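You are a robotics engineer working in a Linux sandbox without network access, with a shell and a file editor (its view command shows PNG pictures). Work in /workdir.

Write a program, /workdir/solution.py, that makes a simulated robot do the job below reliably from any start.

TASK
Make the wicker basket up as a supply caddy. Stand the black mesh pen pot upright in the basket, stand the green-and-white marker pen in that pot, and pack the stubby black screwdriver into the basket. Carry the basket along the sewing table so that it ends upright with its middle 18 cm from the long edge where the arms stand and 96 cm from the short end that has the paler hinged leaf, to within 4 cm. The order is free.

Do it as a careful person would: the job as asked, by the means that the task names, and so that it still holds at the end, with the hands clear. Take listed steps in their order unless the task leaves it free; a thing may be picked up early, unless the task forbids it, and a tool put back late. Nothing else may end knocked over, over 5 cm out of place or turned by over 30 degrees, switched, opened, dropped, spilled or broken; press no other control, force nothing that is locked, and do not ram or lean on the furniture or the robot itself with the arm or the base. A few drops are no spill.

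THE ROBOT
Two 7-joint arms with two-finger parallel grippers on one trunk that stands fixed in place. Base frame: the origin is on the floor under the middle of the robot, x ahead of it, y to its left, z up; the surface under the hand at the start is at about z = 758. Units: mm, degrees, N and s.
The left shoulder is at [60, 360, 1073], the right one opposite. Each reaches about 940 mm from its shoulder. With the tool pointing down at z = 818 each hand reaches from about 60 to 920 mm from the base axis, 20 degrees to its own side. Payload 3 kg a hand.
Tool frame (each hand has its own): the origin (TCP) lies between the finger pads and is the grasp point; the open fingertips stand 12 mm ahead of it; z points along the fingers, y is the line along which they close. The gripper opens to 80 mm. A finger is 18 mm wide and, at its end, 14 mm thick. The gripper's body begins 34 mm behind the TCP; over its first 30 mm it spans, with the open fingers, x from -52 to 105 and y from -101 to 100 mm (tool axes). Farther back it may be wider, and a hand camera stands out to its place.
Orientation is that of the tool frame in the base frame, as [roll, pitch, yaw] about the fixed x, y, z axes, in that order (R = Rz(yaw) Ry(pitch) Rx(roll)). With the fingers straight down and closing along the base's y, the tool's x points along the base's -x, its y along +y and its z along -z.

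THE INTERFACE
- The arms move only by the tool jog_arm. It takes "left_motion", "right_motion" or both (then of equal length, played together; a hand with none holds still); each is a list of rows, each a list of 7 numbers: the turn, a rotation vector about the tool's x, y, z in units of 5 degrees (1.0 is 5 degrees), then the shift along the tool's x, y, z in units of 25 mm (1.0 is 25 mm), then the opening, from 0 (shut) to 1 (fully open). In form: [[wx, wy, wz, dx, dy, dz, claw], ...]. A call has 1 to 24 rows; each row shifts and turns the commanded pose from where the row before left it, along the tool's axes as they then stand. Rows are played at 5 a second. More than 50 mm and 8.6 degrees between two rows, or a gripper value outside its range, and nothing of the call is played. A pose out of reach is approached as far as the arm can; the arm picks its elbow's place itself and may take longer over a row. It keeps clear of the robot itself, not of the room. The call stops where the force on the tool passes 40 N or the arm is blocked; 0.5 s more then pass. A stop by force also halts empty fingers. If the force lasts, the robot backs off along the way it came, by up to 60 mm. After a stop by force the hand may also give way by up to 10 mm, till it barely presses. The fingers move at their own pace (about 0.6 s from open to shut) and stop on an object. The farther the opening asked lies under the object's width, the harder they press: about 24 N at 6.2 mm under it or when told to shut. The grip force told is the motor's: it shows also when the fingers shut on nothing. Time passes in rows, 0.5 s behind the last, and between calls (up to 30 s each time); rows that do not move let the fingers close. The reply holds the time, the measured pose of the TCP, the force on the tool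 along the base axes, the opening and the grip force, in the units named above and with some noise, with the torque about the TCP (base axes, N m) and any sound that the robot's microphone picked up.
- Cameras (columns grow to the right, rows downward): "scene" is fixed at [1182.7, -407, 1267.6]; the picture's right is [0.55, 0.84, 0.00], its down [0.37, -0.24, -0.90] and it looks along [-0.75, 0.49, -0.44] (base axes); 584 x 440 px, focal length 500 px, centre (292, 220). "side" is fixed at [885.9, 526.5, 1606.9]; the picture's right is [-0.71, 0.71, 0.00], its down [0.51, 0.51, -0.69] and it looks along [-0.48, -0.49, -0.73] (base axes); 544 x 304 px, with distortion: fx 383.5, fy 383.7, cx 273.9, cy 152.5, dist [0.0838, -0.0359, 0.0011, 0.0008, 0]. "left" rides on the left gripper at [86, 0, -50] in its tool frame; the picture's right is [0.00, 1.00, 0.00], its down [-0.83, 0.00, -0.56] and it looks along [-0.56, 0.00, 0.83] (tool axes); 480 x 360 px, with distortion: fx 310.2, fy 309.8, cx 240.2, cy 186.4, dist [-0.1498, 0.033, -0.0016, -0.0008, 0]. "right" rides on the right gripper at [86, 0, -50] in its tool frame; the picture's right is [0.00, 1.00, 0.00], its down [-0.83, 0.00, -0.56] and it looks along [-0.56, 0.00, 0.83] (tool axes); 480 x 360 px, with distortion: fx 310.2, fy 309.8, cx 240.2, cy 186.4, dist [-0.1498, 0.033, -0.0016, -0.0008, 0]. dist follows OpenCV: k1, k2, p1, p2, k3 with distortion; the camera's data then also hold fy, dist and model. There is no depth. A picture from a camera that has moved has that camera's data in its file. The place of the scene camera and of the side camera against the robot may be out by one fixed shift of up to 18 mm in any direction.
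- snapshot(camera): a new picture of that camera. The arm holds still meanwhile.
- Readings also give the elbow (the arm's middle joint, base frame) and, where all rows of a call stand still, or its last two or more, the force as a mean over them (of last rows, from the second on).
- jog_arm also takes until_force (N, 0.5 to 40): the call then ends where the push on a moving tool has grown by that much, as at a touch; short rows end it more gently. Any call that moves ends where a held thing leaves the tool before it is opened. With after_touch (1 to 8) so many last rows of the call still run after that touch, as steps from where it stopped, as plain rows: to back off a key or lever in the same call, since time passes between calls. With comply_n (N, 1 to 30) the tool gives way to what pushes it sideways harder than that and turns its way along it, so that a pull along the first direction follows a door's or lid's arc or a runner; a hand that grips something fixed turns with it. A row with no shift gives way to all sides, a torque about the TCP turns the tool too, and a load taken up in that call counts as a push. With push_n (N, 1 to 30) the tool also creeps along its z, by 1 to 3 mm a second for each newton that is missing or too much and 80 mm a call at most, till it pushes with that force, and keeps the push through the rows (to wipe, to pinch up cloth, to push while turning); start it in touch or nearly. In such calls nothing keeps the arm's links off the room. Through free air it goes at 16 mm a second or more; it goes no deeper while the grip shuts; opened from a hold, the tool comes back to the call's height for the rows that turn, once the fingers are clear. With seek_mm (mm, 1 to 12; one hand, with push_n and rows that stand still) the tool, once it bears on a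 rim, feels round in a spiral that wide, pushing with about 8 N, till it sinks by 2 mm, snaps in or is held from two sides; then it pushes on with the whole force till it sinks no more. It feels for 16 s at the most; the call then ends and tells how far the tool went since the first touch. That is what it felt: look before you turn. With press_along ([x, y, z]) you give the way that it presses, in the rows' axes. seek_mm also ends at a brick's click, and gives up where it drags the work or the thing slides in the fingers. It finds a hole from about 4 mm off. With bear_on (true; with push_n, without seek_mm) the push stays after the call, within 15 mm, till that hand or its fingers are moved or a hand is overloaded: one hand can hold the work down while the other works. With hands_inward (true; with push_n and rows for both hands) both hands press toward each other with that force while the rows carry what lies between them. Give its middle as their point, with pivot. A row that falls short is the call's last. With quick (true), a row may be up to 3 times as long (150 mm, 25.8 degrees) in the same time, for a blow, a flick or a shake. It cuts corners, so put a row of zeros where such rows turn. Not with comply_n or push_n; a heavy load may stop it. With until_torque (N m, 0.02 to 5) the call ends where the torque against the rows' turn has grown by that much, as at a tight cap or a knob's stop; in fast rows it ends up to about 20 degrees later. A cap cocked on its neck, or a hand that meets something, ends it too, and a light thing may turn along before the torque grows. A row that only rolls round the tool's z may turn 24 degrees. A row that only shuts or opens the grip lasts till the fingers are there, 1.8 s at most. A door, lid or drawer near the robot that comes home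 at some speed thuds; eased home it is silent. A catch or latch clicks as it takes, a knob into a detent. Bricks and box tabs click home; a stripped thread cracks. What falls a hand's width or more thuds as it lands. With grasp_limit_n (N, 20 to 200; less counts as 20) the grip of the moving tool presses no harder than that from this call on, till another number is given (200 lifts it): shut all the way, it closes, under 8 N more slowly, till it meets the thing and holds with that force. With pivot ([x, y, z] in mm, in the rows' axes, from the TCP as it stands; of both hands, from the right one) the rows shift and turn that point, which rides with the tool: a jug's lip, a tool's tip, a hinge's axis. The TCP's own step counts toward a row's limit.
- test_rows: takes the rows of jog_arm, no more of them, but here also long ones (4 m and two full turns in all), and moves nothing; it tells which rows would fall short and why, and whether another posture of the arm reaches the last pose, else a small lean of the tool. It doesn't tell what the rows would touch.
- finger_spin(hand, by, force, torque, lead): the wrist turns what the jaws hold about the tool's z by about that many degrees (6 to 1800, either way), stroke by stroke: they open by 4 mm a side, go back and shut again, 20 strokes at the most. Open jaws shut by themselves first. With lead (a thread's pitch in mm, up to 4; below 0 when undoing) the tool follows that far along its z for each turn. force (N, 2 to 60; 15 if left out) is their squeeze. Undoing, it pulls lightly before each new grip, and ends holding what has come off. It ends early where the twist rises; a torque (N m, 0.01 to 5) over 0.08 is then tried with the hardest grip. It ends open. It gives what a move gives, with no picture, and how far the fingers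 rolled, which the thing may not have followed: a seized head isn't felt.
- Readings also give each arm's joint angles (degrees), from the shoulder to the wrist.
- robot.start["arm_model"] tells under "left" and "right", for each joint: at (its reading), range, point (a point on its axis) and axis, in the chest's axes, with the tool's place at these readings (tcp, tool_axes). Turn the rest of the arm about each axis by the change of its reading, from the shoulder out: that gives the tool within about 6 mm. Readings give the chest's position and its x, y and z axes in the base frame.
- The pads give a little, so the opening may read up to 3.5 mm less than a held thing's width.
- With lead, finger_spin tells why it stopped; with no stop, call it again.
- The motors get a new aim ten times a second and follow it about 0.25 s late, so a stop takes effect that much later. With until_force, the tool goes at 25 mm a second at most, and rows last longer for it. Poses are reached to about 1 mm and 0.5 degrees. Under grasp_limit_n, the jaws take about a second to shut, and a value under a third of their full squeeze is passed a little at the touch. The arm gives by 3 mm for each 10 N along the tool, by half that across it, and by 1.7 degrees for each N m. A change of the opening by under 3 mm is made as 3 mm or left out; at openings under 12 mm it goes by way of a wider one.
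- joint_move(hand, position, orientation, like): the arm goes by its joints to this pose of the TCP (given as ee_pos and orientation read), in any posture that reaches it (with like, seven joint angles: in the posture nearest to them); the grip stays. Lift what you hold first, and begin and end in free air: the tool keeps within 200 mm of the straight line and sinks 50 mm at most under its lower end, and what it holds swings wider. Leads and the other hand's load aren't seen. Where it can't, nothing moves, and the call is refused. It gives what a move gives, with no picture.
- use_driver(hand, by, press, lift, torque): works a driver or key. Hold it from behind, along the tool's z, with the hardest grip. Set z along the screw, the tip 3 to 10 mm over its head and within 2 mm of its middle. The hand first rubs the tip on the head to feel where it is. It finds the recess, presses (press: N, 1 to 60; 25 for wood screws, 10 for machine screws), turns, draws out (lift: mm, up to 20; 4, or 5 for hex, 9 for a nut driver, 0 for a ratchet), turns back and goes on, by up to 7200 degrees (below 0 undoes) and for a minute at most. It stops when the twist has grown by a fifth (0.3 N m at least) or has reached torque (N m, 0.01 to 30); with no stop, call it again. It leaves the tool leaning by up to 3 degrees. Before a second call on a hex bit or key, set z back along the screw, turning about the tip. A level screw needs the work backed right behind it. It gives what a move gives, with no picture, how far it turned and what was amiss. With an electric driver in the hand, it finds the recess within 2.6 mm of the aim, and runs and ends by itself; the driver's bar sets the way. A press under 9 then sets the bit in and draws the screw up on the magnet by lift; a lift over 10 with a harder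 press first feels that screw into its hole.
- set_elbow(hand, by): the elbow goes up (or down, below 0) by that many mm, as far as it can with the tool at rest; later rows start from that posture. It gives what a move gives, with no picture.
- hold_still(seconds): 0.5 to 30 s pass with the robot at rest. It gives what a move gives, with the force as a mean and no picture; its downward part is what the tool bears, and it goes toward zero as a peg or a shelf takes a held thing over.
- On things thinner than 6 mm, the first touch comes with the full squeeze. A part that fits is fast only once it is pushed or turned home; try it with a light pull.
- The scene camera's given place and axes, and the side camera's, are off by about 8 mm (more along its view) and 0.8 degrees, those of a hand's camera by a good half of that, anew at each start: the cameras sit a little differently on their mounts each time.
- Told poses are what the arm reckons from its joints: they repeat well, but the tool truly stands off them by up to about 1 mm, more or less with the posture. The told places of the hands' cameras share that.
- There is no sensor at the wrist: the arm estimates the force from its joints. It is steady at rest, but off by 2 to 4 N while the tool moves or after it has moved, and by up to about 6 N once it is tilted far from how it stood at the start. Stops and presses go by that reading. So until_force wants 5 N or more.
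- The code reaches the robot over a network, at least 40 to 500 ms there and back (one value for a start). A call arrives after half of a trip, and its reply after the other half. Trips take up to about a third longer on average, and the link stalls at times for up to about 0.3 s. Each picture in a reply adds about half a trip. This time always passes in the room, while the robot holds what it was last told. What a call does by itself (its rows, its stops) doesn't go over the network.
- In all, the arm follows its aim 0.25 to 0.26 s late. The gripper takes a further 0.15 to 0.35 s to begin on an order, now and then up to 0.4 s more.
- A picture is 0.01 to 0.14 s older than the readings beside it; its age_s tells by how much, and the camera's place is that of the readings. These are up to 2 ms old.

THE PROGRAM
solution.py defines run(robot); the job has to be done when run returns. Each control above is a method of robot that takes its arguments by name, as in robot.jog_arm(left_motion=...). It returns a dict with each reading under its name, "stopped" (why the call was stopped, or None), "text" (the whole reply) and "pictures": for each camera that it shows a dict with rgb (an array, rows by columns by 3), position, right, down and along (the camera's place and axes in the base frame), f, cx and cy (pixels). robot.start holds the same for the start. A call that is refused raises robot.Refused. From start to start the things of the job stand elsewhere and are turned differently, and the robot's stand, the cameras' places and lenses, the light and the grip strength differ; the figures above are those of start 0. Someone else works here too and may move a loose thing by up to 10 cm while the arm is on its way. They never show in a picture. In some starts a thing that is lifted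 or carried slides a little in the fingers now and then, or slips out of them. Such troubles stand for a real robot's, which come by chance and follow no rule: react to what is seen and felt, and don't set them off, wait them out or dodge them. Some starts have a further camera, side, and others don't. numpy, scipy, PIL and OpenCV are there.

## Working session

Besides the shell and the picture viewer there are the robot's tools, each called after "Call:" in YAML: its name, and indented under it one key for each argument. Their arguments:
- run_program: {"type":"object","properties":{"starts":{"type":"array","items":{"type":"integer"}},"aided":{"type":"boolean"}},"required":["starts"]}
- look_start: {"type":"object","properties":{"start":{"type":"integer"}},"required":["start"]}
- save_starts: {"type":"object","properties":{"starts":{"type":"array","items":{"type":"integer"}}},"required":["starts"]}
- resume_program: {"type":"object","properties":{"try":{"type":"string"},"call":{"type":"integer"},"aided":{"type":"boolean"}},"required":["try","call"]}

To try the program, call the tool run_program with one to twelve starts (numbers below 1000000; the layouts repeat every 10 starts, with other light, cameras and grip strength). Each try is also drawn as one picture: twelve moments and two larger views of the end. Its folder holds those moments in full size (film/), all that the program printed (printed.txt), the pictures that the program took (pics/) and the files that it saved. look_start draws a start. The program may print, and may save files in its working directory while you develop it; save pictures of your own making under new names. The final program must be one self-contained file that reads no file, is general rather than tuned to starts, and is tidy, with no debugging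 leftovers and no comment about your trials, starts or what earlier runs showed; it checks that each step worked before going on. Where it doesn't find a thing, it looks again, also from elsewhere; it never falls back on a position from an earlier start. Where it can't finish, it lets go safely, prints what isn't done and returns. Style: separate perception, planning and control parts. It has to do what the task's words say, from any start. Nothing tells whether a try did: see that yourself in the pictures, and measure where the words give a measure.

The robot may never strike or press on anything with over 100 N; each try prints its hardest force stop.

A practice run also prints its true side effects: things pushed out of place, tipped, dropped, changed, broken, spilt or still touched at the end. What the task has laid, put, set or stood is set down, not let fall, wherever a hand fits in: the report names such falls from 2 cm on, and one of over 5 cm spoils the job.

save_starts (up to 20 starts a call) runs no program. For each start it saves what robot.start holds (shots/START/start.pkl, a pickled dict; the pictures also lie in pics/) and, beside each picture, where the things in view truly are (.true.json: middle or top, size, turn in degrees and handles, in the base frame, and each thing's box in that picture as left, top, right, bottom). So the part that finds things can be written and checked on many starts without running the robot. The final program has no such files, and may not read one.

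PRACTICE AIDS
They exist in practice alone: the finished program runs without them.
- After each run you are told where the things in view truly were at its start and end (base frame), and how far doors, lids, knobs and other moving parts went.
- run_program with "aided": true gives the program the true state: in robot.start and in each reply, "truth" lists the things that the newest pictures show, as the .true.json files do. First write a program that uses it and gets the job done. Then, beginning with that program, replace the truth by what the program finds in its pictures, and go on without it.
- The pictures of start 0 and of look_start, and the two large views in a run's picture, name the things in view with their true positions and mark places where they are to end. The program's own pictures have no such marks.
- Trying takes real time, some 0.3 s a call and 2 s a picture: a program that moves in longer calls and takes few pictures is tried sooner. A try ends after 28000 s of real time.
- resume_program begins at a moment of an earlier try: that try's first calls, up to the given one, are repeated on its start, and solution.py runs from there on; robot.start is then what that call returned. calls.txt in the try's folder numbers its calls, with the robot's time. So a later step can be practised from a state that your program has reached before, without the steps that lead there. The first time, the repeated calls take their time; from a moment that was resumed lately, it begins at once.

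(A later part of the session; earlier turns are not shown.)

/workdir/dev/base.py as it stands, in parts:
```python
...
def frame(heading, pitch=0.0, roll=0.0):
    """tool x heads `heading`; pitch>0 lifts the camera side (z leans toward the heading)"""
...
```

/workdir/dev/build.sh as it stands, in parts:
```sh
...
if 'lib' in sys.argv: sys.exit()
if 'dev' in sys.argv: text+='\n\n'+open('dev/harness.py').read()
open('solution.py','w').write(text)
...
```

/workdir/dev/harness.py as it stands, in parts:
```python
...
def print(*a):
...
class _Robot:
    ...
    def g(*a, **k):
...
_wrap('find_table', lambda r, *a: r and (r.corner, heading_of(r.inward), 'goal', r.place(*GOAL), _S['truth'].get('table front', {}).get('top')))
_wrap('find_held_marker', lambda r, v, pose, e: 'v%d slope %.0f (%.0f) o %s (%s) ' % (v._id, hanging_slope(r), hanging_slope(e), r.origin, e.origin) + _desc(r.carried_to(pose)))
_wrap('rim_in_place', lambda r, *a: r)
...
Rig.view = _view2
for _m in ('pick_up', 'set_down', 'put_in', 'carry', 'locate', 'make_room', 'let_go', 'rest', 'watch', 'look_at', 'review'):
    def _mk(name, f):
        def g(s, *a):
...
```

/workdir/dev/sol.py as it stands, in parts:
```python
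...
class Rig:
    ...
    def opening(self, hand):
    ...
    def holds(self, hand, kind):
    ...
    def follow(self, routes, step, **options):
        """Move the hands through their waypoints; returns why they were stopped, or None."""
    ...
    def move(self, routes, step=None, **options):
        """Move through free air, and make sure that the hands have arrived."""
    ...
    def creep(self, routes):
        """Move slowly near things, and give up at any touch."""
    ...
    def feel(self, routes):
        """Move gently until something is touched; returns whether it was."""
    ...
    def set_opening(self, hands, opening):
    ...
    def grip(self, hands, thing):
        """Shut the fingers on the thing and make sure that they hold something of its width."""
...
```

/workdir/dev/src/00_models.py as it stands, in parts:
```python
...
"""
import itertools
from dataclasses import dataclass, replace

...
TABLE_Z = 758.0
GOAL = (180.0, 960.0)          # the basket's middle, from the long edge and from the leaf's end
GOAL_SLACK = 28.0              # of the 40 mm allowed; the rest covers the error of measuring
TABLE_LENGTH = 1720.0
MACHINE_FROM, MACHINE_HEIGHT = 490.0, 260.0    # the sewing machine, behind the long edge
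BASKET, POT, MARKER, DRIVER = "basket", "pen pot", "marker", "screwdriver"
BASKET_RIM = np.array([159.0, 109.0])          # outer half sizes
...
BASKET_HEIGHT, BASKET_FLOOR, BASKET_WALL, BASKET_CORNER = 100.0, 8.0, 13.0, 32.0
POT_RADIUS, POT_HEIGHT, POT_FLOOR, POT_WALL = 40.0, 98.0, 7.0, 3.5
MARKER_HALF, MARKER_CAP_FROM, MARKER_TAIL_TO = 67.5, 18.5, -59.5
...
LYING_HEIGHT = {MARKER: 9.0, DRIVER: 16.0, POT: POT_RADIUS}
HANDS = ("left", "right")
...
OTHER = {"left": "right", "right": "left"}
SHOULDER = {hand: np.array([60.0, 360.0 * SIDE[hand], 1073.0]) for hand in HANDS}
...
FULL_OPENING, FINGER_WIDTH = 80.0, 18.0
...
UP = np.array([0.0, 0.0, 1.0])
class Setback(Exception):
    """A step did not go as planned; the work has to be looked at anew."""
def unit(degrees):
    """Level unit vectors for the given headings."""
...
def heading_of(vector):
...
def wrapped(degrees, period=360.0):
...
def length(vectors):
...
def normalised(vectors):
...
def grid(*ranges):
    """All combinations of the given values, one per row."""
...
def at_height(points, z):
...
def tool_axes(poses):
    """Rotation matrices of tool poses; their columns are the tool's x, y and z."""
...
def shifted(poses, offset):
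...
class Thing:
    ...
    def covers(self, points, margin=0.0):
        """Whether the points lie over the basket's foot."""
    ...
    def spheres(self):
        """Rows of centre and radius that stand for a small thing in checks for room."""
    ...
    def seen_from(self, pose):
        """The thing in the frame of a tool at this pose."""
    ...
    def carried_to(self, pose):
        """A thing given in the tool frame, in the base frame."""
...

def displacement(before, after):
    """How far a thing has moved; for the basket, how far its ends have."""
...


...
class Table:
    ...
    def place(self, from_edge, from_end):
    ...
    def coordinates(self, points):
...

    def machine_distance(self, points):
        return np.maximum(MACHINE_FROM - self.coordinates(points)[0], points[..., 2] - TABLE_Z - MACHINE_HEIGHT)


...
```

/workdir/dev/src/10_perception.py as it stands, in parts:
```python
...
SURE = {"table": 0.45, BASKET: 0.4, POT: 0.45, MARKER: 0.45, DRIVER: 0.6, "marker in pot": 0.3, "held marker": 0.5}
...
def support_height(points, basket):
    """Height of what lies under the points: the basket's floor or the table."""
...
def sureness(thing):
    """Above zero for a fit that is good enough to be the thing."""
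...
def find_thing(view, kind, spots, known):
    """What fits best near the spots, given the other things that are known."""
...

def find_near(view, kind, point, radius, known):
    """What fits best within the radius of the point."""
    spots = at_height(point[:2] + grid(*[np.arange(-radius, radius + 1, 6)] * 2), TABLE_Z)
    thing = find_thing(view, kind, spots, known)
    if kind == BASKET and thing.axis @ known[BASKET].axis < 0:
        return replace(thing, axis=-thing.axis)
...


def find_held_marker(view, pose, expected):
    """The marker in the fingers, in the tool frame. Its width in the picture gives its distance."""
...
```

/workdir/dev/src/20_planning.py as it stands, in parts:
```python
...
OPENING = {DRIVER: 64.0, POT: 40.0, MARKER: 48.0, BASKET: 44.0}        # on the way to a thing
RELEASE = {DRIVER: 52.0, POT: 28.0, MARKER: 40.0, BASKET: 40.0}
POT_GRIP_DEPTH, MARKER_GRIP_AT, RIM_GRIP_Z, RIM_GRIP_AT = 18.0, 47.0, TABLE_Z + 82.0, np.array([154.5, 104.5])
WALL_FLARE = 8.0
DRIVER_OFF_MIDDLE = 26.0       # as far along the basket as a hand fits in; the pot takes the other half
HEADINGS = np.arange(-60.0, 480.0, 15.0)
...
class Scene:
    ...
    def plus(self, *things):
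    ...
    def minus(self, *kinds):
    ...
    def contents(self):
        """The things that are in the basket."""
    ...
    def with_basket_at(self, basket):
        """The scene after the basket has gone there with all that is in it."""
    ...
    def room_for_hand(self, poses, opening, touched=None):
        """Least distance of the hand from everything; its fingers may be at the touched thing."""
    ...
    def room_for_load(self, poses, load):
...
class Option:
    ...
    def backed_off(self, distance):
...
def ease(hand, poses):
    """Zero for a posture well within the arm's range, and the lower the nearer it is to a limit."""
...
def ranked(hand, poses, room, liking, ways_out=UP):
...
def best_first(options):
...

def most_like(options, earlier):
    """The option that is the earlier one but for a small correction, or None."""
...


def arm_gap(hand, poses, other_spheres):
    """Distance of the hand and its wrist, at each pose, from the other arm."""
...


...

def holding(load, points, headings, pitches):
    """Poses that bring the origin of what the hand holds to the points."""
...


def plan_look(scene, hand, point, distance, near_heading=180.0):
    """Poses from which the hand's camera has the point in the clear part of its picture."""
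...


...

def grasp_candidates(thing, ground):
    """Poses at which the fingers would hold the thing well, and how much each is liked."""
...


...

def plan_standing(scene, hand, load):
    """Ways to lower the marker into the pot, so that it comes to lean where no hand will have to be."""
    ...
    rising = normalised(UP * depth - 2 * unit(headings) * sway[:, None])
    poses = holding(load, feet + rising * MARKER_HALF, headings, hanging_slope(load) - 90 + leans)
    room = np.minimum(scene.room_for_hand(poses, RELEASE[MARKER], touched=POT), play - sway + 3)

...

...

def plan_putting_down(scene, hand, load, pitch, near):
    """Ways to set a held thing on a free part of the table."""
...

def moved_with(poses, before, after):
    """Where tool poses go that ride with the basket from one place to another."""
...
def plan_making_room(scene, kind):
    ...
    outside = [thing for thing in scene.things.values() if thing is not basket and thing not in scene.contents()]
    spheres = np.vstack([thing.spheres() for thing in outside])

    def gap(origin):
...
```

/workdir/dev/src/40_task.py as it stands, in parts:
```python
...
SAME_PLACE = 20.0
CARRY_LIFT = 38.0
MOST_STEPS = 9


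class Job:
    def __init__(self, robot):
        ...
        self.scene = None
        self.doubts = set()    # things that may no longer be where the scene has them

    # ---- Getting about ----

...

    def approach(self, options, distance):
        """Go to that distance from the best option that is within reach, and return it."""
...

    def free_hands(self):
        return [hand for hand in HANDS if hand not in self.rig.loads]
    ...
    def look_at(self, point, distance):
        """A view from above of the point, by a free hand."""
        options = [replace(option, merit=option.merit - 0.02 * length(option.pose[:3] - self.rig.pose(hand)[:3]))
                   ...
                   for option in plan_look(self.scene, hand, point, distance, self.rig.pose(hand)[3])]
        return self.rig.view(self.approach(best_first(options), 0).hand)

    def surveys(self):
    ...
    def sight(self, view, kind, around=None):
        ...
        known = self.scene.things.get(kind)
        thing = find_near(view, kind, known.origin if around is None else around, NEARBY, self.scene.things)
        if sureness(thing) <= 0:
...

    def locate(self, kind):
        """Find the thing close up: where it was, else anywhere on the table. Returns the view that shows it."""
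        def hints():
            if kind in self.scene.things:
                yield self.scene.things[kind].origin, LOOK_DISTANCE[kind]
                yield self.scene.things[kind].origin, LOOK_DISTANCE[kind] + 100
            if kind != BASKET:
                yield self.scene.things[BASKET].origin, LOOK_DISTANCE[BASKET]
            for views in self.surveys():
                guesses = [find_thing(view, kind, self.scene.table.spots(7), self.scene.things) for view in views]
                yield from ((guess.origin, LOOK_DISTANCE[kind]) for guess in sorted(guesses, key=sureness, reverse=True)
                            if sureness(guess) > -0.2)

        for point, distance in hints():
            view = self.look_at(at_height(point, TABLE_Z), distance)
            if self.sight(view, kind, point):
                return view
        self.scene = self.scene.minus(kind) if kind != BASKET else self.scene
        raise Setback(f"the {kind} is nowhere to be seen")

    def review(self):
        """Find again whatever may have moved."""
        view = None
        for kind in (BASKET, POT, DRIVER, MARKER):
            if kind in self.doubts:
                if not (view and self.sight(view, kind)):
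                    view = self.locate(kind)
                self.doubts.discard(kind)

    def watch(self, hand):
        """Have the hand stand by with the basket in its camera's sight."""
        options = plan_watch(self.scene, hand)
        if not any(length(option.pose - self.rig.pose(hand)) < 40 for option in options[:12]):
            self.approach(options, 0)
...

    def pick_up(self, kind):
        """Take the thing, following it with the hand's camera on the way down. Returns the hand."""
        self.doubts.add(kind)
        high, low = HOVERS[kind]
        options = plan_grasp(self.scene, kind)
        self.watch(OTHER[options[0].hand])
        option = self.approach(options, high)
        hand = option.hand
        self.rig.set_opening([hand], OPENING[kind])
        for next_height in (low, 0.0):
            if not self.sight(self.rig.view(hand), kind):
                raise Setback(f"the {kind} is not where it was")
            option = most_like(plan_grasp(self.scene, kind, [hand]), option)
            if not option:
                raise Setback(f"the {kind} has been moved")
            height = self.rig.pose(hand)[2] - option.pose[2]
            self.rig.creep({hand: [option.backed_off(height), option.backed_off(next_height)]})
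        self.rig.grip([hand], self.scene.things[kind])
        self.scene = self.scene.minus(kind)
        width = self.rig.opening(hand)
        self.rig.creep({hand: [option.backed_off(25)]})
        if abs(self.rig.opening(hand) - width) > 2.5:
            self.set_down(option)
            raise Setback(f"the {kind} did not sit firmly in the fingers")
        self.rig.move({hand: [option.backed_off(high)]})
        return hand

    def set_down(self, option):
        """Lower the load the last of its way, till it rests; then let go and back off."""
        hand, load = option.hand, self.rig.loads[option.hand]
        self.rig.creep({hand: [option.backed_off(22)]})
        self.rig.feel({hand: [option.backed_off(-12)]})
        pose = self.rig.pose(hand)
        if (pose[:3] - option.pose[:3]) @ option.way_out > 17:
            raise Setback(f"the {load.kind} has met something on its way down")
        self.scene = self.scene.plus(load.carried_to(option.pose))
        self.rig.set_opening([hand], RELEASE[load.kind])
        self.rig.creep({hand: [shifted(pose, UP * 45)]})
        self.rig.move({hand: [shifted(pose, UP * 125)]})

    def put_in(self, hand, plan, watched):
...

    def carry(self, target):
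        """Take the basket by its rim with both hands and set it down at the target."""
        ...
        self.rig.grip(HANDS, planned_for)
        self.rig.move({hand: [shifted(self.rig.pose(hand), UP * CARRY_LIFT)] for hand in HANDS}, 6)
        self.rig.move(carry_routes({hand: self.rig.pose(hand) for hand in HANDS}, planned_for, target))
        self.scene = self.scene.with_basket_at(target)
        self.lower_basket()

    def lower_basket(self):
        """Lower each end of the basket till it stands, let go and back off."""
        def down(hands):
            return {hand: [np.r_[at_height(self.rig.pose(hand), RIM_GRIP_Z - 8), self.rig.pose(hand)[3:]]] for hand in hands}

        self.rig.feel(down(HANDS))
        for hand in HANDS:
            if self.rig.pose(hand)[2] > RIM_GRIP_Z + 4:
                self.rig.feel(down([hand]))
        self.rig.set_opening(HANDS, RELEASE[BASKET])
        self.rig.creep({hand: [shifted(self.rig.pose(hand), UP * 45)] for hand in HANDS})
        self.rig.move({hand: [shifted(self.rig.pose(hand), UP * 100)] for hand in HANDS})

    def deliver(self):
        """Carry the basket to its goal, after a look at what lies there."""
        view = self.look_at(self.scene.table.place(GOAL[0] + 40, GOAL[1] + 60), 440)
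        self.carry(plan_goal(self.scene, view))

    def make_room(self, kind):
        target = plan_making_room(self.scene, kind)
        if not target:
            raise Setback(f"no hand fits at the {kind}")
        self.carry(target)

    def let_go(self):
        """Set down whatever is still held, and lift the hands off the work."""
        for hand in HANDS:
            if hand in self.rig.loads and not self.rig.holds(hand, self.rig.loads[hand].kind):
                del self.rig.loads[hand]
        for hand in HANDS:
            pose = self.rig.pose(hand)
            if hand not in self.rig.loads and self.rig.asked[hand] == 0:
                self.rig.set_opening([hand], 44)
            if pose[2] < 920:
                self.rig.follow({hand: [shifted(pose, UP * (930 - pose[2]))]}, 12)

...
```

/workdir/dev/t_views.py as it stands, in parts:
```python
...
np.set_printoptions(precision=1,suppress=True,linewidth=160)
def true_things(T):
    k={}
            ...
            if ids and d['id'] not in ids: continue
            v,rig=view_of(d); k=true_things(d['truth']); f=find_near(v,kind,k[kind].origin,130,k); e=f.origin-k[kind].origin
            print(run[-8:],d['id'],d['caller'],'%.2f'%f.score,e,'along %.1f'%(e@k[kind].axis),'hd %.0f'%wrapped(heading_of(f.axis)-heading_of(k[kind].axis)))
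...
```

```bash
cd /workdir; python3 - <<'E'
def edit(p, *pairs):
    s=open(p).read()
    for a,b in pairs:
        assert s.count(a)==1, (s.count(a), a)
        s=s.replace(a,b)
    open(p,'w').write(s)
def between(p, a, b, new):
    s=open(p).read(); i=s.index(a); j=s.index(b,i) if b else len(s)
    open(p,'w').write(s[:i]+new+s[j:])

edit('dev/src/00_models.py',
 ('import itertools\n','from collections import Counter\n'),
 ('''    def machine_distance(self, points):''','''    def in_front(self, points):
        """Whether the points lie over the table, in front of the sewing machine."""
        from_edge = self.coordinates(points)[0]
        return (from_edge > 0) & (from_edge < MACHINE_FROM - 50)

    def machine_distance(self, points):'''))

edit('dev/src/10_perception.py',
 ('''def find_near(view, kind, point, radius, known):
    """What fits best within the radius of the point."""
    spots = at_height(point[:2] + grid(*[np.arange(-radius, radius + 1, 6)] * 2), TABLE_Z)
    thing = find_thing(view, kind, spots, known)
''','''def find_near(view, kind, point, radius, table, known):
    """What fits best within the radius of the point."""
    spots = at_height(point[:2] + grid(*[np.arange(-radius, radius + 1, 6)] * 2), TABLE_Z)
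    thing = find_thing(view, kind, spots[table.in_front(spots)], known)
'''))

P='dev/src/20_planning.py'
between(P,'def most_like','def arm_gap','')
between(P,'def holding(','def plan_look','''def level_pitch(load):
    """The pitch of the hand at which a held pot is upright, or another held thing level."""
    slope = np.degrees(np.arctan2(load.axis[2], load.axis[0]))
    return wrapped(slope + 90) if load.kind == POT else wrapped(slope - 40, 180) + 40


def holding(load, points, headings, tilts=0.0):
    """Poses that bring the origin of what the hand holds to the points, so much tilted from its rest."""
    poses = posed(points, headings, level_pitch(load) + tilts)
    return shifted(poses, -tool_axes(poses) @ load.origin)


''')
between(P,'def grasp_candidates','def plan_standing','''def grasp_candidates(thing, basket):
    """Poses at which the fingers would hold the thing well, how much each is liked, and the way to leave them."""
    if thing.kind == POT:
        mouth = thing.origin + thing.axis * (POT_HEIGHT - POT_GRIP_DEPTH)
        if thing.upright:
            headings, sides, pitches = grid(HEADINGS, [-90, 90], [-15, 0, 15]).T
            liking, way_out = -0.2 * np.abs(pitches) - 0.02 * np.abs(headings - 180), UP
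        else:
            headings, sides, pitches = grid(heading_of(thing.axis) + np.arange(-180, 541, 360), [-90, 90], [45, 52]).T
            liking, way_out, mouth = 0.2 * pitches, normalised(thing.axis + 0.7 * UP), mouth - 4 * UP
        return posed(mouth + unit(headings + sides) * (POT_RADIUS - POT_WALL / 2), headings, pitches), liking, way_out
    pitches = {DRIVER: [-15, 0, 10, 20], MARKER: [0, 15, 25, 32, 37]}[thing.kind]
    headings, pitches = grid(heading_of(thing.axis) + np.arange(-180, 721, 180), pitches).T
    if thing.kind == MARKER:
        points, liking = thing.origin - unit(headings) * MARKER_GRIP_AT, 0.6 * pitches
    else:
        points, liking = np.tile(thing.origin + 3 * thing.axis, (len(headings), 1)), np.zeros(len(headings))
    finger_drop = 12 * np.cos(np.radians(pitches)) + 9 * np.abs(np.sin(np.radians(pitches)))
    points[:, 2] = np.maximum(points[:, 2], support_height(thing.origin, basket) + finger_drop + 2.5)
    return posed(points, headings, pitches), liking, UP


def plan_grasp(scene, kind):
    """Ways to take the thing; one for the screwdriver also has to fit into the basket."""
    thing = scene.things[kind]
    poses, liking, way_out = grasp_candidates(thing, scene.things[BASKET])
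    room = np.min([scene.room_for_hand(shifted(poses, way_out * distance), OPENING[kind], touched=kind)
                   for distance in (0, 40, 80)], axis=0)
    options = [option for hand in HANDS
               for option in ranked(hand, poses, room, liking - 0.02 * length(thing.origin - SHOULDER[hand]), way_out)]
    if kind == DRIVER:
        places = [plan_packing(scene.minus(kind), option.hand, thing.seen_from(option.pose)) for option in options]
        options = [replace(option, merit=option.merit + place[0].merit) for option, place in zip(options, places) if place]
    return best_first(options)


def plan_correction(scene, kind, option):
    """The same grasp on the thing as it lies now, or None if that takes more than a small step."""
    poses = grasp_candidates(scene.things[kind], scene.things[BASKET])[0]
    pose = poses[length(poses - option.pose).argmin()]
    small = length(pose[:3] - option.pose[:3]) < 25 and length(pose[3:] - option.pose[3:]) < 15
    return replace(option, pose=pose) if small and scene.room_for_hand(pose, OPENING[kind], touched=kind) > 1 else None


def plan_packing(scene, hand, load):
    """Ways to set the screwdriver or the pot on the basket's floor."""
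    basket = scene.things[BASKET]
    if load.kind == DRIVER:
        along, across, headings = grid([-DRIVER_OFF_MIDDLE, 0, DRIVER_OFF_MIDDLE], np.arange(-40, 41, 8),
                                       heading_of(basket.axis) + np.arange(-90, 631, 180)).T
        liking = 1.5 * np.abs(along)
    else:
        along, across, headings = grid(np.arange(-80, 81, 8), [-32, -16, 0, 16, 32], HEADINGS[::2]).T
        liking = -0.35 * np.hypot(along, across) - 0.02 * np.abs(headings - 180)
    points = (basket.origin + np.outer(along, basket.axis) + np.outer(across, np.cross(UP, basket.axis))
              + UP * (BASKET_FLOOR + RESTING_HEIGHT[load.kind]))
    poses = holding(load, points, headings)
    room = np.minimum(scene.room_for_hand(poses, RELEASE[load.kind]), scene.room_for_load(poses, load))
    return ranked(hand, poses, room, liking - 0.02 * length(points - SHOULDER[hand]))


''')
edit(P,('headings, hanging_slope(load) - 90 + leans)','headings, leans - 90)'),
 ('DRIVER_OFF_MIDDLE = 26.0 ','RESTING_HEIGHT = {**LYING_HEIGHT, POT: 0.0}\nDRIVER_OFF_MIDDLE = 26.0 '))
between(P,'def plan_putting_down','def moved_with','''def plan_putting_down(scene, hand, load, near):
    """Ways to set a held thing on a free part of the table, where a hand can take it again with ease."""
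    from_edge, from_end, headings = grid([100, 140, 180], np.arange(150, TABLE_LENGTH - 150, 50), HEADINGS[::2]).T
    points = scene.table.place(from_edge, from_end) + UP * RESTING_HEIGHT[load.kind]
    poses = holding(load, points, headings)
    room = np.minimum(scene.room_for_hand(poses, FULL_OPENING), scene.room_for_load(poses, load))
    room[scene.things[BASKET].covers(points)] = 0
    crowding = np.minimum(scene.distance(points + UP * 40) - 160, 0)
    return ranked(hand, poses, room, 0.5 * crowding - 0.03 * length(points - near) - 0.05 * np.abs(headings - 180))


''')
edit(P,('''    spheres = np.vstack([thing.spheres() for thing in outside])
''','''    spheres = np.vstack([thing.spheres() for thing in outside])
'''))

T='dev/src/40_task.py'
edit(T,('MOST_STEPS = 9\n','MOST_TRIES, MOST_STEPS = 7, 30     # for one thing, and in all\nSTEPS = {DRIVER: "pack the screwdriver into the basket", POT: "stand the pen pot in the basket",\n         MARKER: "stand the marker in the pot", BASKET: "carry the basket to its place"}\n'),
 ('''        self.doubts = set()    # things that may no longer be where the scene has them
''','''        self.doubts = set()    # things that may no longer be where the scene has them
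        self.tries = Counter()
'''),
 ('NEARBY, self.scene.things)','NEARBY, self.scene.table, self.scene.things)'))
between(T,'    def locate(','    def watch(','''    def locate(self, kind):
        """Find the thing close up: where it was, else anywhere on the table. Returns the view that shows it, or None."""
        def hints():
            basket = self.scene.things[BASKET]
            if kind in self.scene.things:
                yield self.scene.things[kind].origin, LOOK_DISTANCE[kind]
                yield self.scene.things[kind].origin, LOOK_DISTANCE[kind] + 100
            for views in self.surveys():
                guesses = [find_thing(view, kind, self.scene.table.spots(7), self.scene.things) for view in views]
                yield from ((guess.origin, LOOK_DISTANCE[kind]) for guess in sorted(guesses, key=sureness, reverse=True)
                            if sureness(guess) > -0.1)
            for along, across in ((0, 0), (0, 1), (0, -1), (1, 0), (-1, 0)):
                yield basket.origin + BASKET_RIM * [along, across] @ [basket.axis, np.cross(UP, basket.axis)], LOOK_DISTANCE[kind]

        for point, distance in hints():
            view = self.look_at(at_height(point, TABLE_Z), distance)
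            if view and self.sight(view, kind, point):
                return view
        return None

    def review(self):
        """Find again whatever may have moved; a small thing that is not found is left out of the scene."""
        view = None
        for kind in (BASKET, POT, DRIVER, MARKER):
            if kind in self.doubts and not (view and self.sight(view, kind)):
                view = self.locate(kind)
                if not view and kind == BASKET:
                    raise Setback("the basket is nowhere to be seen")
                if not view:
                    self.scene = self.scene.minus(kind)
            self.doubts.discard(kind)

''')
between(T,'    def approach(','    def free_hands','''    def try_to_approach(self, options, distance):
        """Go to that distance from the best option that is within reach, and return it, or None."""
        for option in options[:12]:
            if self.travel(option.hand, option.backed_off(distance), [option.pose] if distance else []):
                return option
        return None

    def approach(self, options, distance):
        option = self.try_to_approach(options, distance)
        if not option:
            raise Setback("no pose that has room is within reach")
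        return option

''')
edit(T,('''"""A view from above of the point, by a free hand."""''','''"""A view from above of the point by a free hand, or None if no hand gets there."""'''),
 ('''        return self.rig.view(self.approach(best_first(options), 0).hand)
''','''        option = self.try_to_approach(best_first(options), 0)
        return option and self.rig.view(option.hand)
'''))
between(T,'    def pick_up(','    def carry(','''    def pick_up(self, kind):
        """Take the thing, following it with the hand's camera on the way down. Returns the hand."""
        self.doubts.add(kind)
        high, low = HOVERS[kind]
        options = plan_grasp(self.scene, kind)
        self.watch(OTHER[options[0].hand])
        option = self.approach(options, high)
        hand = option.hand
        self.rig.set_opening([hand], OPENING[kind])
        for distance, next_distance in ((high, low), (low, 0.0)):
            if not self.sight(self.rig.view(hand), kind):
                raise Setback(f"the {kind} is not where it was")
            option = plan_correction(self.scene, kind, option)
            if not option:
                raise Setback(f"the {kind} has been moved")
            self.rig.creep({hand: [option.backed_off(distance), option.backed_off(next_distance)]})
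        self.rig.grip([hand], self.scene.things[kind])
        self.scene = self.scene.minus(kind)
        option, width = replace(option, way_out=UP), self.rig.opening(hand)
        self.rig.creep({hand: [option.backed_off(25)]})
        if abs(self.rig.opening(hand) - width) > 2.5:
            self.set_down(option)
            raise Setback(f"the {kind} did not sit firmly in the fingers")
        self.rig.move({hand: [option.backed_off(high)]})
        return hand

    def set_down(self, option):
        """Lower the load the last of its way, till it rests; then let go and back off."""
        hand, load = option.hand, self.rig.loads[option.hand]
        self.rig.creep({hand: [option.backed_off(22)]})
        self.rig.feel({hand: [option.backed_off(-12)]})
        pose = self.rig.pose(hand)
        if (pose[:3] - option.pose[:3]) @ option.way_out > 17:
            raise Setback(f"the {load.kind} has met something on its way down")
        self.scene = self.scene.plus(load.carried_to(option.pose))
        self.rig.set_opening([hand], RELEASE[load.kind])
        self.rig.creep({hand: [shifted(pose, UP * 45)]})
        self.rig.move({hand: [shifted(pose, UP * 125)]})

    def put_down(self, hand):
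        """Set the hand's load on a free part of the table."""
        options = plan_putting_down(self.scene, hand, self.rig.loads[hand], self.rig.pose(hand)[:3])
        self.set_down(self.approach(options, 60))

    def put_in(self, hand, plan, watched):
        """Bring the load to where the plan has it, while the other hand watches that the place stays put."""
        self.doubts.update(watched)
        self.watch(OTHER[hand])
        for _ in range(4):
            self.undisturbed(OTHER[hand], watched)
            self.sits_as_before(hand)
            option = self.approach(plan(self.scene, hand, self.rig.loads[hand]), 125)
            if self.undisturbed(OTHER[hand], watched):
                self.rig.creep({hand: [option.backed_off(100)]})
                if self.sits_as_before(hand) and self.undisturbed(OTHER[hand], watched):
                    return self.set_down(option)
                self.rig.move({hand: [option.backed_off(125)]})
        raise Setback("things do not keep still")

    def sits_as_before(self, hand):
        """Whether a marker has stayed put in the fingers; the load is noted as it sits now."""
        before = self.rig.loads[hand]
        if before.kind != MARKER:
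            return True
        now = find_held_marker(self.rig.view(hand), self.rig.pose(hand), before)
        if now.score < SURE["held marker"]:
            raise Setback("the marker is not to be seen in the fingers")
        self.rig.loads[hand] = now
        return length(far_end(now) - far_end(before)) < 9

''')
between(T,'        self.rig.move({hand: [shifted(self.rig.pose(hand), UP * CARRY_LIFT)]','',
'''        self.rig.move({hand: [shifted(self.rig.pose(hand), UP * CARRY_LIFT)] for hand in HANDS}, 6)
        self.rig.move(carry_routes({hand: self.rig.pose(hand) for hand in HANDS}, planned_for, target))
        self.lower_basket()

    def lower_basket(self):
        """Lower each end of the basket that is held till it stands, let go and back off."""
        def down(hands):
            return {hand: [np.r_[at_height(self.rig.pose(hand), RIM_GRIP_Z - 8), self.rig.pose(hand)[3:]]] for hand in hands}

        holders = list(self.rig.loads)
        self.note_place(holders[0])
        self.rig.feel(down(holders))
        for hand in holders:
            if self.rig.pose(hand)[2] > RIM_GRIP_Z + 4:
                self.rig.feel(down([hand]))
        self.rig.set_opening(holders, RELEASE[BASKET])
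        self.rig.creep({hand: [shifted(self.rig.pose(hand), UP * 45)] for hand in holders})
        self.rig.move({hand: [shifted(self.rig.pose(hand), UP * 100)] for hand in holders})

    def note_place(self, hand):
        """Put the hand's load into the scene, on the table right under where it is held."""
        thing = self.rig.loads[hand].carried_to(self.rig.pose(hand))
        thing = replace(thing, origin=at_height(thing.origin, TABLE_Z))
        if thing.kind == BASKET:
            self.scene = self.scene.with_basket_at(replace(thing, axis=unit(heading_of(thing.axis))))
        else:
            self.scene = self.scene.plus(thing)

    def deliver(self):
        """Carry the basket to its goal, after a look at what lies there."""
        view = self.look_at(self.scene.table.place(GOAL[0] + 40, GOAL[1] + 60), 440)
        if not view:
            raise Setback("no camera gets a view of the basket's place")
        self.carry(plan_goal(self.scene, view))

    def make_room(self, kind):
        """Move the pot or the basket out of the way of a hand that is to take the thing."""
        packed = [thing.kind for thing in self.scene.contents()]
        if kind != POT and kind in packed and POT in packed and plan_grasp(self.scene, POT):
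            return self.put_down(self.pick_up(POT))
        target = kind not in packed and plan_making_room(self.scene, kind)
        if not target:
            raise Setback(f"no hand fits at the {kind}")
        self.carry(target)

    def let_go(self):
        """Set down whatever is still held, and lift the hands off the work."""
        for hand, load in list(self.rig.loads.items()):
            if not self.rig.holds(hand, load.kind):
                self.note_place(hand)
                del self.rig.loads[hand]
        if any(load.kind == BASKET for load in self.rig.loads.values()):
            self.lower_basket()
        for hand in HANDS:
            if hand not in self.rig.loads and self.rig.asked[hand] == 0:
                self.rig.set_opening([hand], OPENING[BASKET])
            pose = self.rig.pose(hand)
            clear = CLEAR_Z + MARKER_HALF * (hand in self.rig.loads)
            if pose[2] < clear - 10:
                self.rig.follow({hand: [shifted(pose, UP * (clear - pose[2]))]}, 12)
        for hand in list(self.rig.loads):
            self.put_down(hand)

    def withdraw(self):
        """Leave the work with empty hands; a load that found no better place is lowered where it is."""
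        for hand in list(self.rig.loads):
            pose = self.rig.pose(hand)
            with suppress(Setback):
                self.rig.feel({hand: [shifted(pose, UP * (TABLE_Z + 10 - pose[2]))]})
            self.rig.set_opening([hand], FULL_OPENING)
        for hand in HANDS if self.scene else ():
            with suppress(Setback):
                self.rest(hand)

    # ---- The whole ----

    def undone(self):
        """What is still to be done, by the scene as it was last seen, in the order of doing it."""
        if not self.scene:
            return list(STEPS)
        packed = {thing.kind: thing for thing in self.scene.contents()}
        pot, marker = packed.get(POT), packed.get(MARKER)
        off_goal = length(np.array(self.scene.table.coordinates(self.scene.things[BASKET].origin)) - GOAL)
        done = {DRIVER: DRIVER in packed, POT: pot and pot.upright,
                MARKER: pot and marker and marker.upright, BASKET: off_goal < GOAL_SLACK}
        return [kind for kind in STEPS if not done[kind]]

    def next_thing(self):
        """The thing to deal with next, or None if all is done or given up."""
        undone = self.undone()
        worth_trying = [kind for kind in undone if self.tries[kind] < MOST_TRIES and not (kind == MARKER and POT in undone)]
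        return next(iter(worth_trying), None)

    def do_next_step(self):
        """Do the first thing that is still to be done; returns False if there is none."""
        self.let_go()
        if not self.scene:
            self.get_bearings()
        self.review()
        kind = self.next_thing()
        if not kind:
            return False
        self.tries[kind] += 1
        if kind == BASKET:
            self.deliver()
        elif kind not in self.scene.things and not self.locate(kind):
            self.tries[kind] = MOST_TRIES
            raise Setback(f"the {kind} is nowhere to be seen")
        elif not plan_grasp(self.scene, kind):
            self.make_room(kind)
        elif kind == MARKER:
            self.put_in(self.pick_up(kind), plan_standing, [BASKET, POT])
        else:
            self.put_in(self.pick_up(kind), plan_packing, [BASKET])
        return True


def run(robot):
    job = Job(robot)
    for _ in range(MOST_STEPS):
        try:
            if not job.do_next_step():
                break
        except Setback as setback:
            print(f"Setback: {setback}.")
    job.withdraw()
    for kind in job.undone():
        print(f"Not done: {STEPS[kind]}.")
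    if not job.undone():
        print("Done: the caddy is made up and stands at its place.")
''')
edit(T,('CARRY_LIFT = 38.0\n','CARRY_LIFT = 38.0\nCLEAR_Z = TABLE_Z + 135.0      # fingers at this height are above everything\n'))
edit('dev/src/00_models.py',('from dataclasses','from contextlib import suppress\nfrom dataclasses'),
 ('def displacement(','''def far_end(marker):
    """The end of a held marker that points away from the fingers, in the tool frame."""
    return marker.origin + marker.axis * MARKER_HALF * np.sign(marker.origin @ marker.axis)


def displacement('''))
edit('dev/harness.py',('(v._id, hanging_slope(r), hanging_slope(e)','(v._id, level_pitch(r), level_pitch(e)'),
 ("'make_room', 'let_go', 'rest'","'make_room', 'put_down', 'rest'"))
E
grep -n "itertools\|hanging_slope\|most_like" dev/src/* dev/t_*.py | head; sed -i 's/find_near(v,kind,k\[kind\].origin,130,k)/find_near(v,kind,k[kind].origin,130,table_of(d["truth"]),k)/; s/^def true_things/def table_of(T):\n    t=T["table front"]["top"]; return Table(np.array([t[0]-180,t[1]+860,758.]),unit(0.))\ndef true_things/' dev/t_views.py; dev/build.sh dev; cat dev/t_plan.py
```

```text
import sys, json, time
sys.path.insert(0,'/workdir/dev')
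from sol import *
np.set_printoptions(precision=0,suppress=True,linewidth=160)
def scene_of(s):
    T={}
    for c in ('scene','left','right'):
        T.update({x['name']:x for x in json.load(open(f'shots/{s}/pics/000_{c}.true.json'))['things']})
    tf=T['table front']['top']; table=Table(np.array([tf[0]-180,tf[1]+860,TABLE_Z]),unit(0.))
    b=T['finished-work basket']; m=T['marker pen']; d=T['stubby screwdriver']
    return Scene(table,{BASKET:Thing(BASKET,at_height(b['centre'],TABLE_Z),unit(b['yaw'])),POT:Thing(POT,at_height(T['pen pot']['centre'],TABLE_Z),UP),
        MARKER:Thing(MARKER,np.array(m['centre']),unit(m['yaw'])),DRIVER:Thing(DRIVER,np.array(d['handles'][0]),unit(d['yaw']))})
if __name__=='__main__':
  for s in sys.argv[1:]:
    sc=scene_of(s); print('==',s,{k[:3]:(t.origin[:2],round(float(heading_of(t.axis)))) for k,t in sc.things.items()})
    for kind in (DRIVER,POT,MARKER):
        t0=time.time(); g=plan_grasp(sc,kind)
        if not g:
            tg=plan_making_room(sc,kind); print('  room',tg and tg.origin-sc.things[BASKET].origin,'%.1fs'%(time.time()-t0))
            sc=sc.with_basket_at(tg); g=plan_grasp(sc,kind)
        g=g[0]; load=sc.things[kind].seen_from(g.pose); r=sc.room_for_hand(g.pose,OPENING[kind],kind); sc=sc.minus(kind)
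        p=(plan_standing(sc,g.hand,load) if kind==MARKER else plan_packing(sc,g.hand,load,g.pose[4]))[0]
        th=load.carried_to(p.pose)
        print(' ',kind[:6],g.hand,g.pose,'room %.0f reach %.0f'%(r,reach_margin(g.hand,g.pose)),'->',p.pose,'room %.0f/%.0f reach %.0f'%(sc.room_for_hand(p.pose,RELEASE[kind],POT if kind==MARKER else None),sc.room_for_load(p.pose,load),reach_margin(p.hand,p.pose)),'at',sc.things[BASKET].level_coordinates(th.origin),'%.1fs'%(time.time()-t0))
        if kind==MARKER:
            h=p.pose[3]; lean=normalised(UP*91-unit(h)*39); th=Thing(MARKER,sc.things[POT].origin+UP*7+unit(h)*12+lean*67,lean)
        sc=sc.plus(th)
    b=sc.things[BASKET]; hd=heading_of(b.axis)-wrapped(heading_of(b.axis),90)
    c=plan_carry(sc,Thing(BASKET,sc.table.place(*GOAL),unit(hd)))
    print('  carry',[(h,b.level_coordinates(o.pose[:3]),o.pose[3:],round(float(sc.room_for_hand(o.pose,44,BASKET)))) for h,o in c[0].grips.items()] if c else None, c and round(c[0].merit))
```

```bash
cd /workdir; cat > dev/ed.py <<'E'
def edit(p, *pairs):
    s=open(p).read()
    for a,b in pairs:
        assert s.count(a)==1, (s.count(a), a)
        s=s.replace(a,b)
    open(p,'w').write(s)
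def between(p, a, b, new):
    s=open(p).read(); i=s.index(a); j=s.index(b,i) if b else len(s)
    open(p,'w').write(s[:i]+new+s[j:])
M,V,P,C,T=['/workdir/dev/src/'+n for n in ('00_models.py','10_perception.py','20_planning.py','30_control.py','40_task.py')]
E
cd dev; python3 - <<'E'
from ed import *
edit(T,('CLEAR_Z = TABLE_Z + 135.0      # fingers at this height are above everything\n','CLEAR_Z, LOADED_CLEAR_Z = TABLE_Z + 135.0, TABLE_Z + 235.0     # a hand this high is above everything\n'),
('clear = CLEAR_Z + MARKER_HALF * (hand in self.rig.loads)','clear = LOADED_CLEAR_Z if hand in self.rig.loads else CLEAR_Z'),
('if not done[kind]]','if kind in self.doubts or not done[kind]]'))
edit('t_plan.py',('plan_packing(sc,g.hand,load,g.pose[4])','plan_packing(sc,g.hand,load)'))
E
cd ..; dev/build.sh dev; python3 dev/t_plan.py 0 1 2 3 4 5 6 7 8 9 | cut -c1-200; python3 -m pyflakes dev/sol.py 2>&1 | head
```

```text
== 0 {'bas': (array([660., 100.]), -90), 'pen': (array([518., 365.]), 0), 'mar': (array([ 718., -133.]), 12), 'scr': (array([ 681., -213.]), -87)}
  screwd right [ 681. -216.  775.  273.   20.    0.] room 19 reach 126 -> [655.  74. 783. 360.  20.   0.] room 15/22 reach 60 at [26. -8.] 0.2s
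  pen po left [518. 403. 838. 180.   0.   0.] room 22 reach 115 -> [660. 186. 846. 180.   0.   0.] room 22/18 reach 94 at [-48.   0.] 0.3s
  room [ 0. 60.  0.] 1.4s
  marker left [ 672. -143.  775.   12.   37.    0.] room 25 reach 50 -> [661. 209. 888. 240. -45.   0.] room 22/20 reach 22 at [-51.   1.] 2.1s
  carry [('left', array([-154.,  -50.]), array([180.,   0.,   8.]), 20), ('right', array([154.,  50.]), array([180.,   0.,  -8.]), 25)] 15
== 1 {'bas': (array([639.,   8.]), -81), 'pen': (array([546., 476.]), 0), 'mar': (array([ 589., -487.]), -105), 'scr': (array([ 823., -282.]), -66)}
  screwd right [ 824. -285.  775.  294.   20.    0.] room 24 reach 35 -> [638. -18. 783. 369.  20.   0.] room 15/22 reach 44 at [26. -8.] 0.1s
  pen po left [546. 514. 838. 180.   0.   0.] room 22 reach 128 -> [649.  96. 846. 150.   0.   0.] room 22/26 reach 116 at [-56.   0.] 0.3s
  marker right [ 601. -442.  775.  255.   37.    0.] room 25 reach 129 -> [630.  64. 888. 300. -45.   0.] room 36/20 reach 84 at [-59.  -1.] 0.8s
  carry [('left', array([-154.,   50.]), array([189.,   0.,   8.]), 19), ('right', array([154., -50.]), array([189.,   0.,  -8.]), 25)] 5
== 2 {'bas': (array([644.,  21.]), 3), 'pen': (array([536., 446.]), 0), 'mar': (array([ 535., -372.]), -114), 'scr': (array([ 630., -476.]), -159)}
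  screwd right [ 627. -477.  775.  201.   20.    0.] room 24 reach 139 -> [618.  25. 783. 273.  20.   0.] room 15/22 reach 69 at [-26.   8.] 0.1s
  pen po left [536. 484. 838. 180.   0.   0.] room 22 reach 125 -> [719.  57. 846. 150.   0.   0.] room 22/26 reach 67 at [56. -0.] 0.3s
  marker right [ 554. -329.  775.  246.   37.    0.] room 25 reach 149 -> [701.  24. 888. 210. -45.   0.] room 26/20 reach 109 at [59.  1.] 0.7s
  carry [('left', array([-70., 104.]), array([183.,   0.,   8.]), 25), ('right', array([  70., -104.]), array([183.,   0.,  -8.]), 18)] 13
== 3 {'bas': (array([660., 116.]), -91), 'pen': (array([668., 373.]), 0), 'mar': (array([ 839., -207.]), -159), 'scr': (array([ 526., -152.]), -25)}
  screwd right [ 529. -153.  775.  335.   20.    0.] room 21 reach 75 -> [655.  90. 783. 359.  20.   0.] room 15/22 reach 62 at [26. -8.] 0.4s
  pen po left [668. 411. 838. 180.   0.   0.] room 22 reach 115 -> [661. 202. 846. 180.   0.   0.] room 22/19 reach 95 at [-48.   0.] 0.3s
  marker right [ 795. -224.  775.  381.   37.    0.] room 25 reach 7 -> [661. 165. 888. 240. -45.   0.] room 23/20 reach 103 at [-51.   1.] 0.7s
  carry [('left', array([-154.,  -50.]), array([179.,   0.,   8.]), 20), ('right', array([154.,  50.]), array([179.,   0.,  -8.]), 25)] 15
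== 4 {'bas': (array([660.,  50.]), -90), 'pen': (array([693., 449.]), 0), 'mar': (array([ 658., -384.]), -142), 'scr': (array([ 741., -185.]), 19)}
  room [ 0. 60.  0.] 4.2s
  screwd right [ 744. -184.  775.  379.   20.    0.] room 24 reach 15 -> [655.  84. 783. 360.  20.   0.] room 15/22 reach 60 at [26. -8.] 4.3s
  pen po left [693. 487. 838. 180.   0.   0.] room 22 reach 121 -> [660. 196. 846. 180.   0.   0.] room 22/18 reach 95 at [-48.   0.] 0.3s
  marker right [ 695. -355.  775.  218.   37.    0.] room 25 reach 37 -> [660. 159. 888. 255. -45.   0.] room 39/20 reach 96 at [-51.   1.] 0.7s
  carry [('left', array([-154.,  -50.]), array([180.,   0.,   8.]), 20), ('right', array([154.,  50.]), array([180.,   0.,  -8.]), 25)] 15
== 5 {'bas': (array([647., 167.]), 88), 'pen': (array([579., 404.]), 0), 'mar': (array([ 596., -359.]), -7), 'scr': (array([ 835., -241.]), 103)}
  screwd right [ 834. -238.  775.  283.   20.    0.] room 20 reach 3 -> [643. 141. 783. 358.  20.   0.] room 14/14 reach 62 at [-26.  -0.] 0.1s
  pen po left [579. 442. 838. 180.   0.   0.] room 22 reach 119 -> [630. 256. 846. 210.   0.   0.] room 22/26 reach 70 at [56. -0.] 0.3s
  marker right [ 643. -365.  775.  173.   37.    0.] room 25 reach 64 -> [650. 224. 888. 240. -45.   0.] room 25/20 reach 73 at [59. -1.] 0.7s
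  carry [('left', array([155.,  50.]), array([178.,   0.,   8.]), 19), ('right', array([-155.,  -50.]), array([178.,   0.,  -8.]), 25)] 14
== 6 {'bas': (array([610., 100.]), -90), 'pen': (array([540., 419.]), 0), 'mar': (array([ 509., -167.]), 36), 'scr': (array([ 634., -456.]), 105)}
  screwd right [ 633. -453.  775.  105.   20.    0.] room 24 reach 50 -> [605.  74. 783. 360.  20.   0.] room 15/22 reach 62 at [26. -8.] 0.1s
  pen po left [540. 457. 838. 180.   0.   0.] room 22 reach 121 -> [610. 186. 846. 180.   0.   0.] room 22/18 reach 92 at [-48.   0.] 0.3s
  marker left [ 471. -195.  775.   36.   37.    0.] room 25 reach 80 -> [600. 138. 884.  45. -33.   0.] room 18/10 reach 78 at [-43.  -5.] 0.8s
  carry [('left', array([-154.,    0.]), array([180.,   0.,   8.]), 19), ('right', array([154.,  -0.]), array([180.,   0.,  -8.]), 25)] 19
== 7 {'bas': (array([590., 130.]), -98), 'pen': (array([539., 602.]), 0), 'mar': (array([ 625., -351.]), 145), 'scr': (array([ 630., -155.]), -112)}
  screwd right [ 629. -158.  775.  248.   20.    0.] room 24 reach 131 -> [581. 105. 783. 352.  20.   0.] room 15/22 reach 74 at [26. -8.] 0.2s
  pen po left [539. 640. 838. 180.   0.   0.] room 22 reach 140 -> [579. 219. 846. 210.   0.   0.] room 22/26 reach 65 at [-56.  -0.] 0.3s
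  marker right [ 586. -324.  775.  325.   37.    0.] room 25 reach 69 -> [598. 187. 888. 285. -45.   0.] room 33/20 reach 84 at [-59.  -1.] 0.8s
  carry [('left', array([-155.,   50.]), array([172.,   0.,   8.]), 19), ('right', array([155., -50.]), array([172.,   0.,  -8.]), 25)] 14
== 8 {'bas': (array([660.,   0.]), -90), 'pen': (array([701., 333.]), 0), 'mar': (array([ 592., -372.]), 94), 'scr': (array([ 785., -303.]), 140)}
  screwd right [ 783. -301.  775.  320.   20.    0.] room 20 reach 69 -> [657. -26. 783. 360.  20.   0.] room 14/14 reach 52 at [26. -0.] 0.2s
  pen po left [701. 371. 838. 180.   0.   0.] room 22 reach 111 -> [660.  86. 846. 180.   0.   0.] room 22/18 reach 85 at [-48.   0.] 0.3s
  marker right [ 589. -325.  775.  274.   37.    0.] room 25 reach 123 -> [660.  49. 888. 255. -45.   0.] room 39/20 reach 150 at [-51.   1.] 0.9s
  carry [('left', array([-154.,  -50.]), array([180.,   0.,   8.]), 20), ('right', array([154.,  50.]), array([180.,   0.,  -8.]), 25)] 15
== 9 {'bas': (array([623.,  16.]), 101), 'pen': (array([542., 422.]), 0), 'mar': (array([ 572., -299.]), -108), 'scr': (array([ 686., -564.]), -152)}
  screwd right [ 683. -565.  775.  208.   20.    0.] room 24 reach 78 -> [633.  -9. 783. 191.  20.   0.] room 15/22 reach 46 at [-26.  -8.] 0.1s
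  pen po left [542. 460. 838. 180.   0.   0.] room 22 reach 122 -> [631. 104. 846. 150.   0.   0.] room 22/26 reach 116 at [56. -0.] 0.3s
  marker right [ 557. -344.  775.   72.   37.    0.] room 25 reach 15 -> [613.  72. 888. 255. -45.   0.] room 28/20 reach 154 at [59. -1.] 0.8s
  carry [('left', array([154.,  50.]), array([191.,   0.,   8.]), 19), ('right', array([-154.,  -50.]), array([191.,   0.,  -8.]), 25)] 14
python3.13: No module named pyflakes
```

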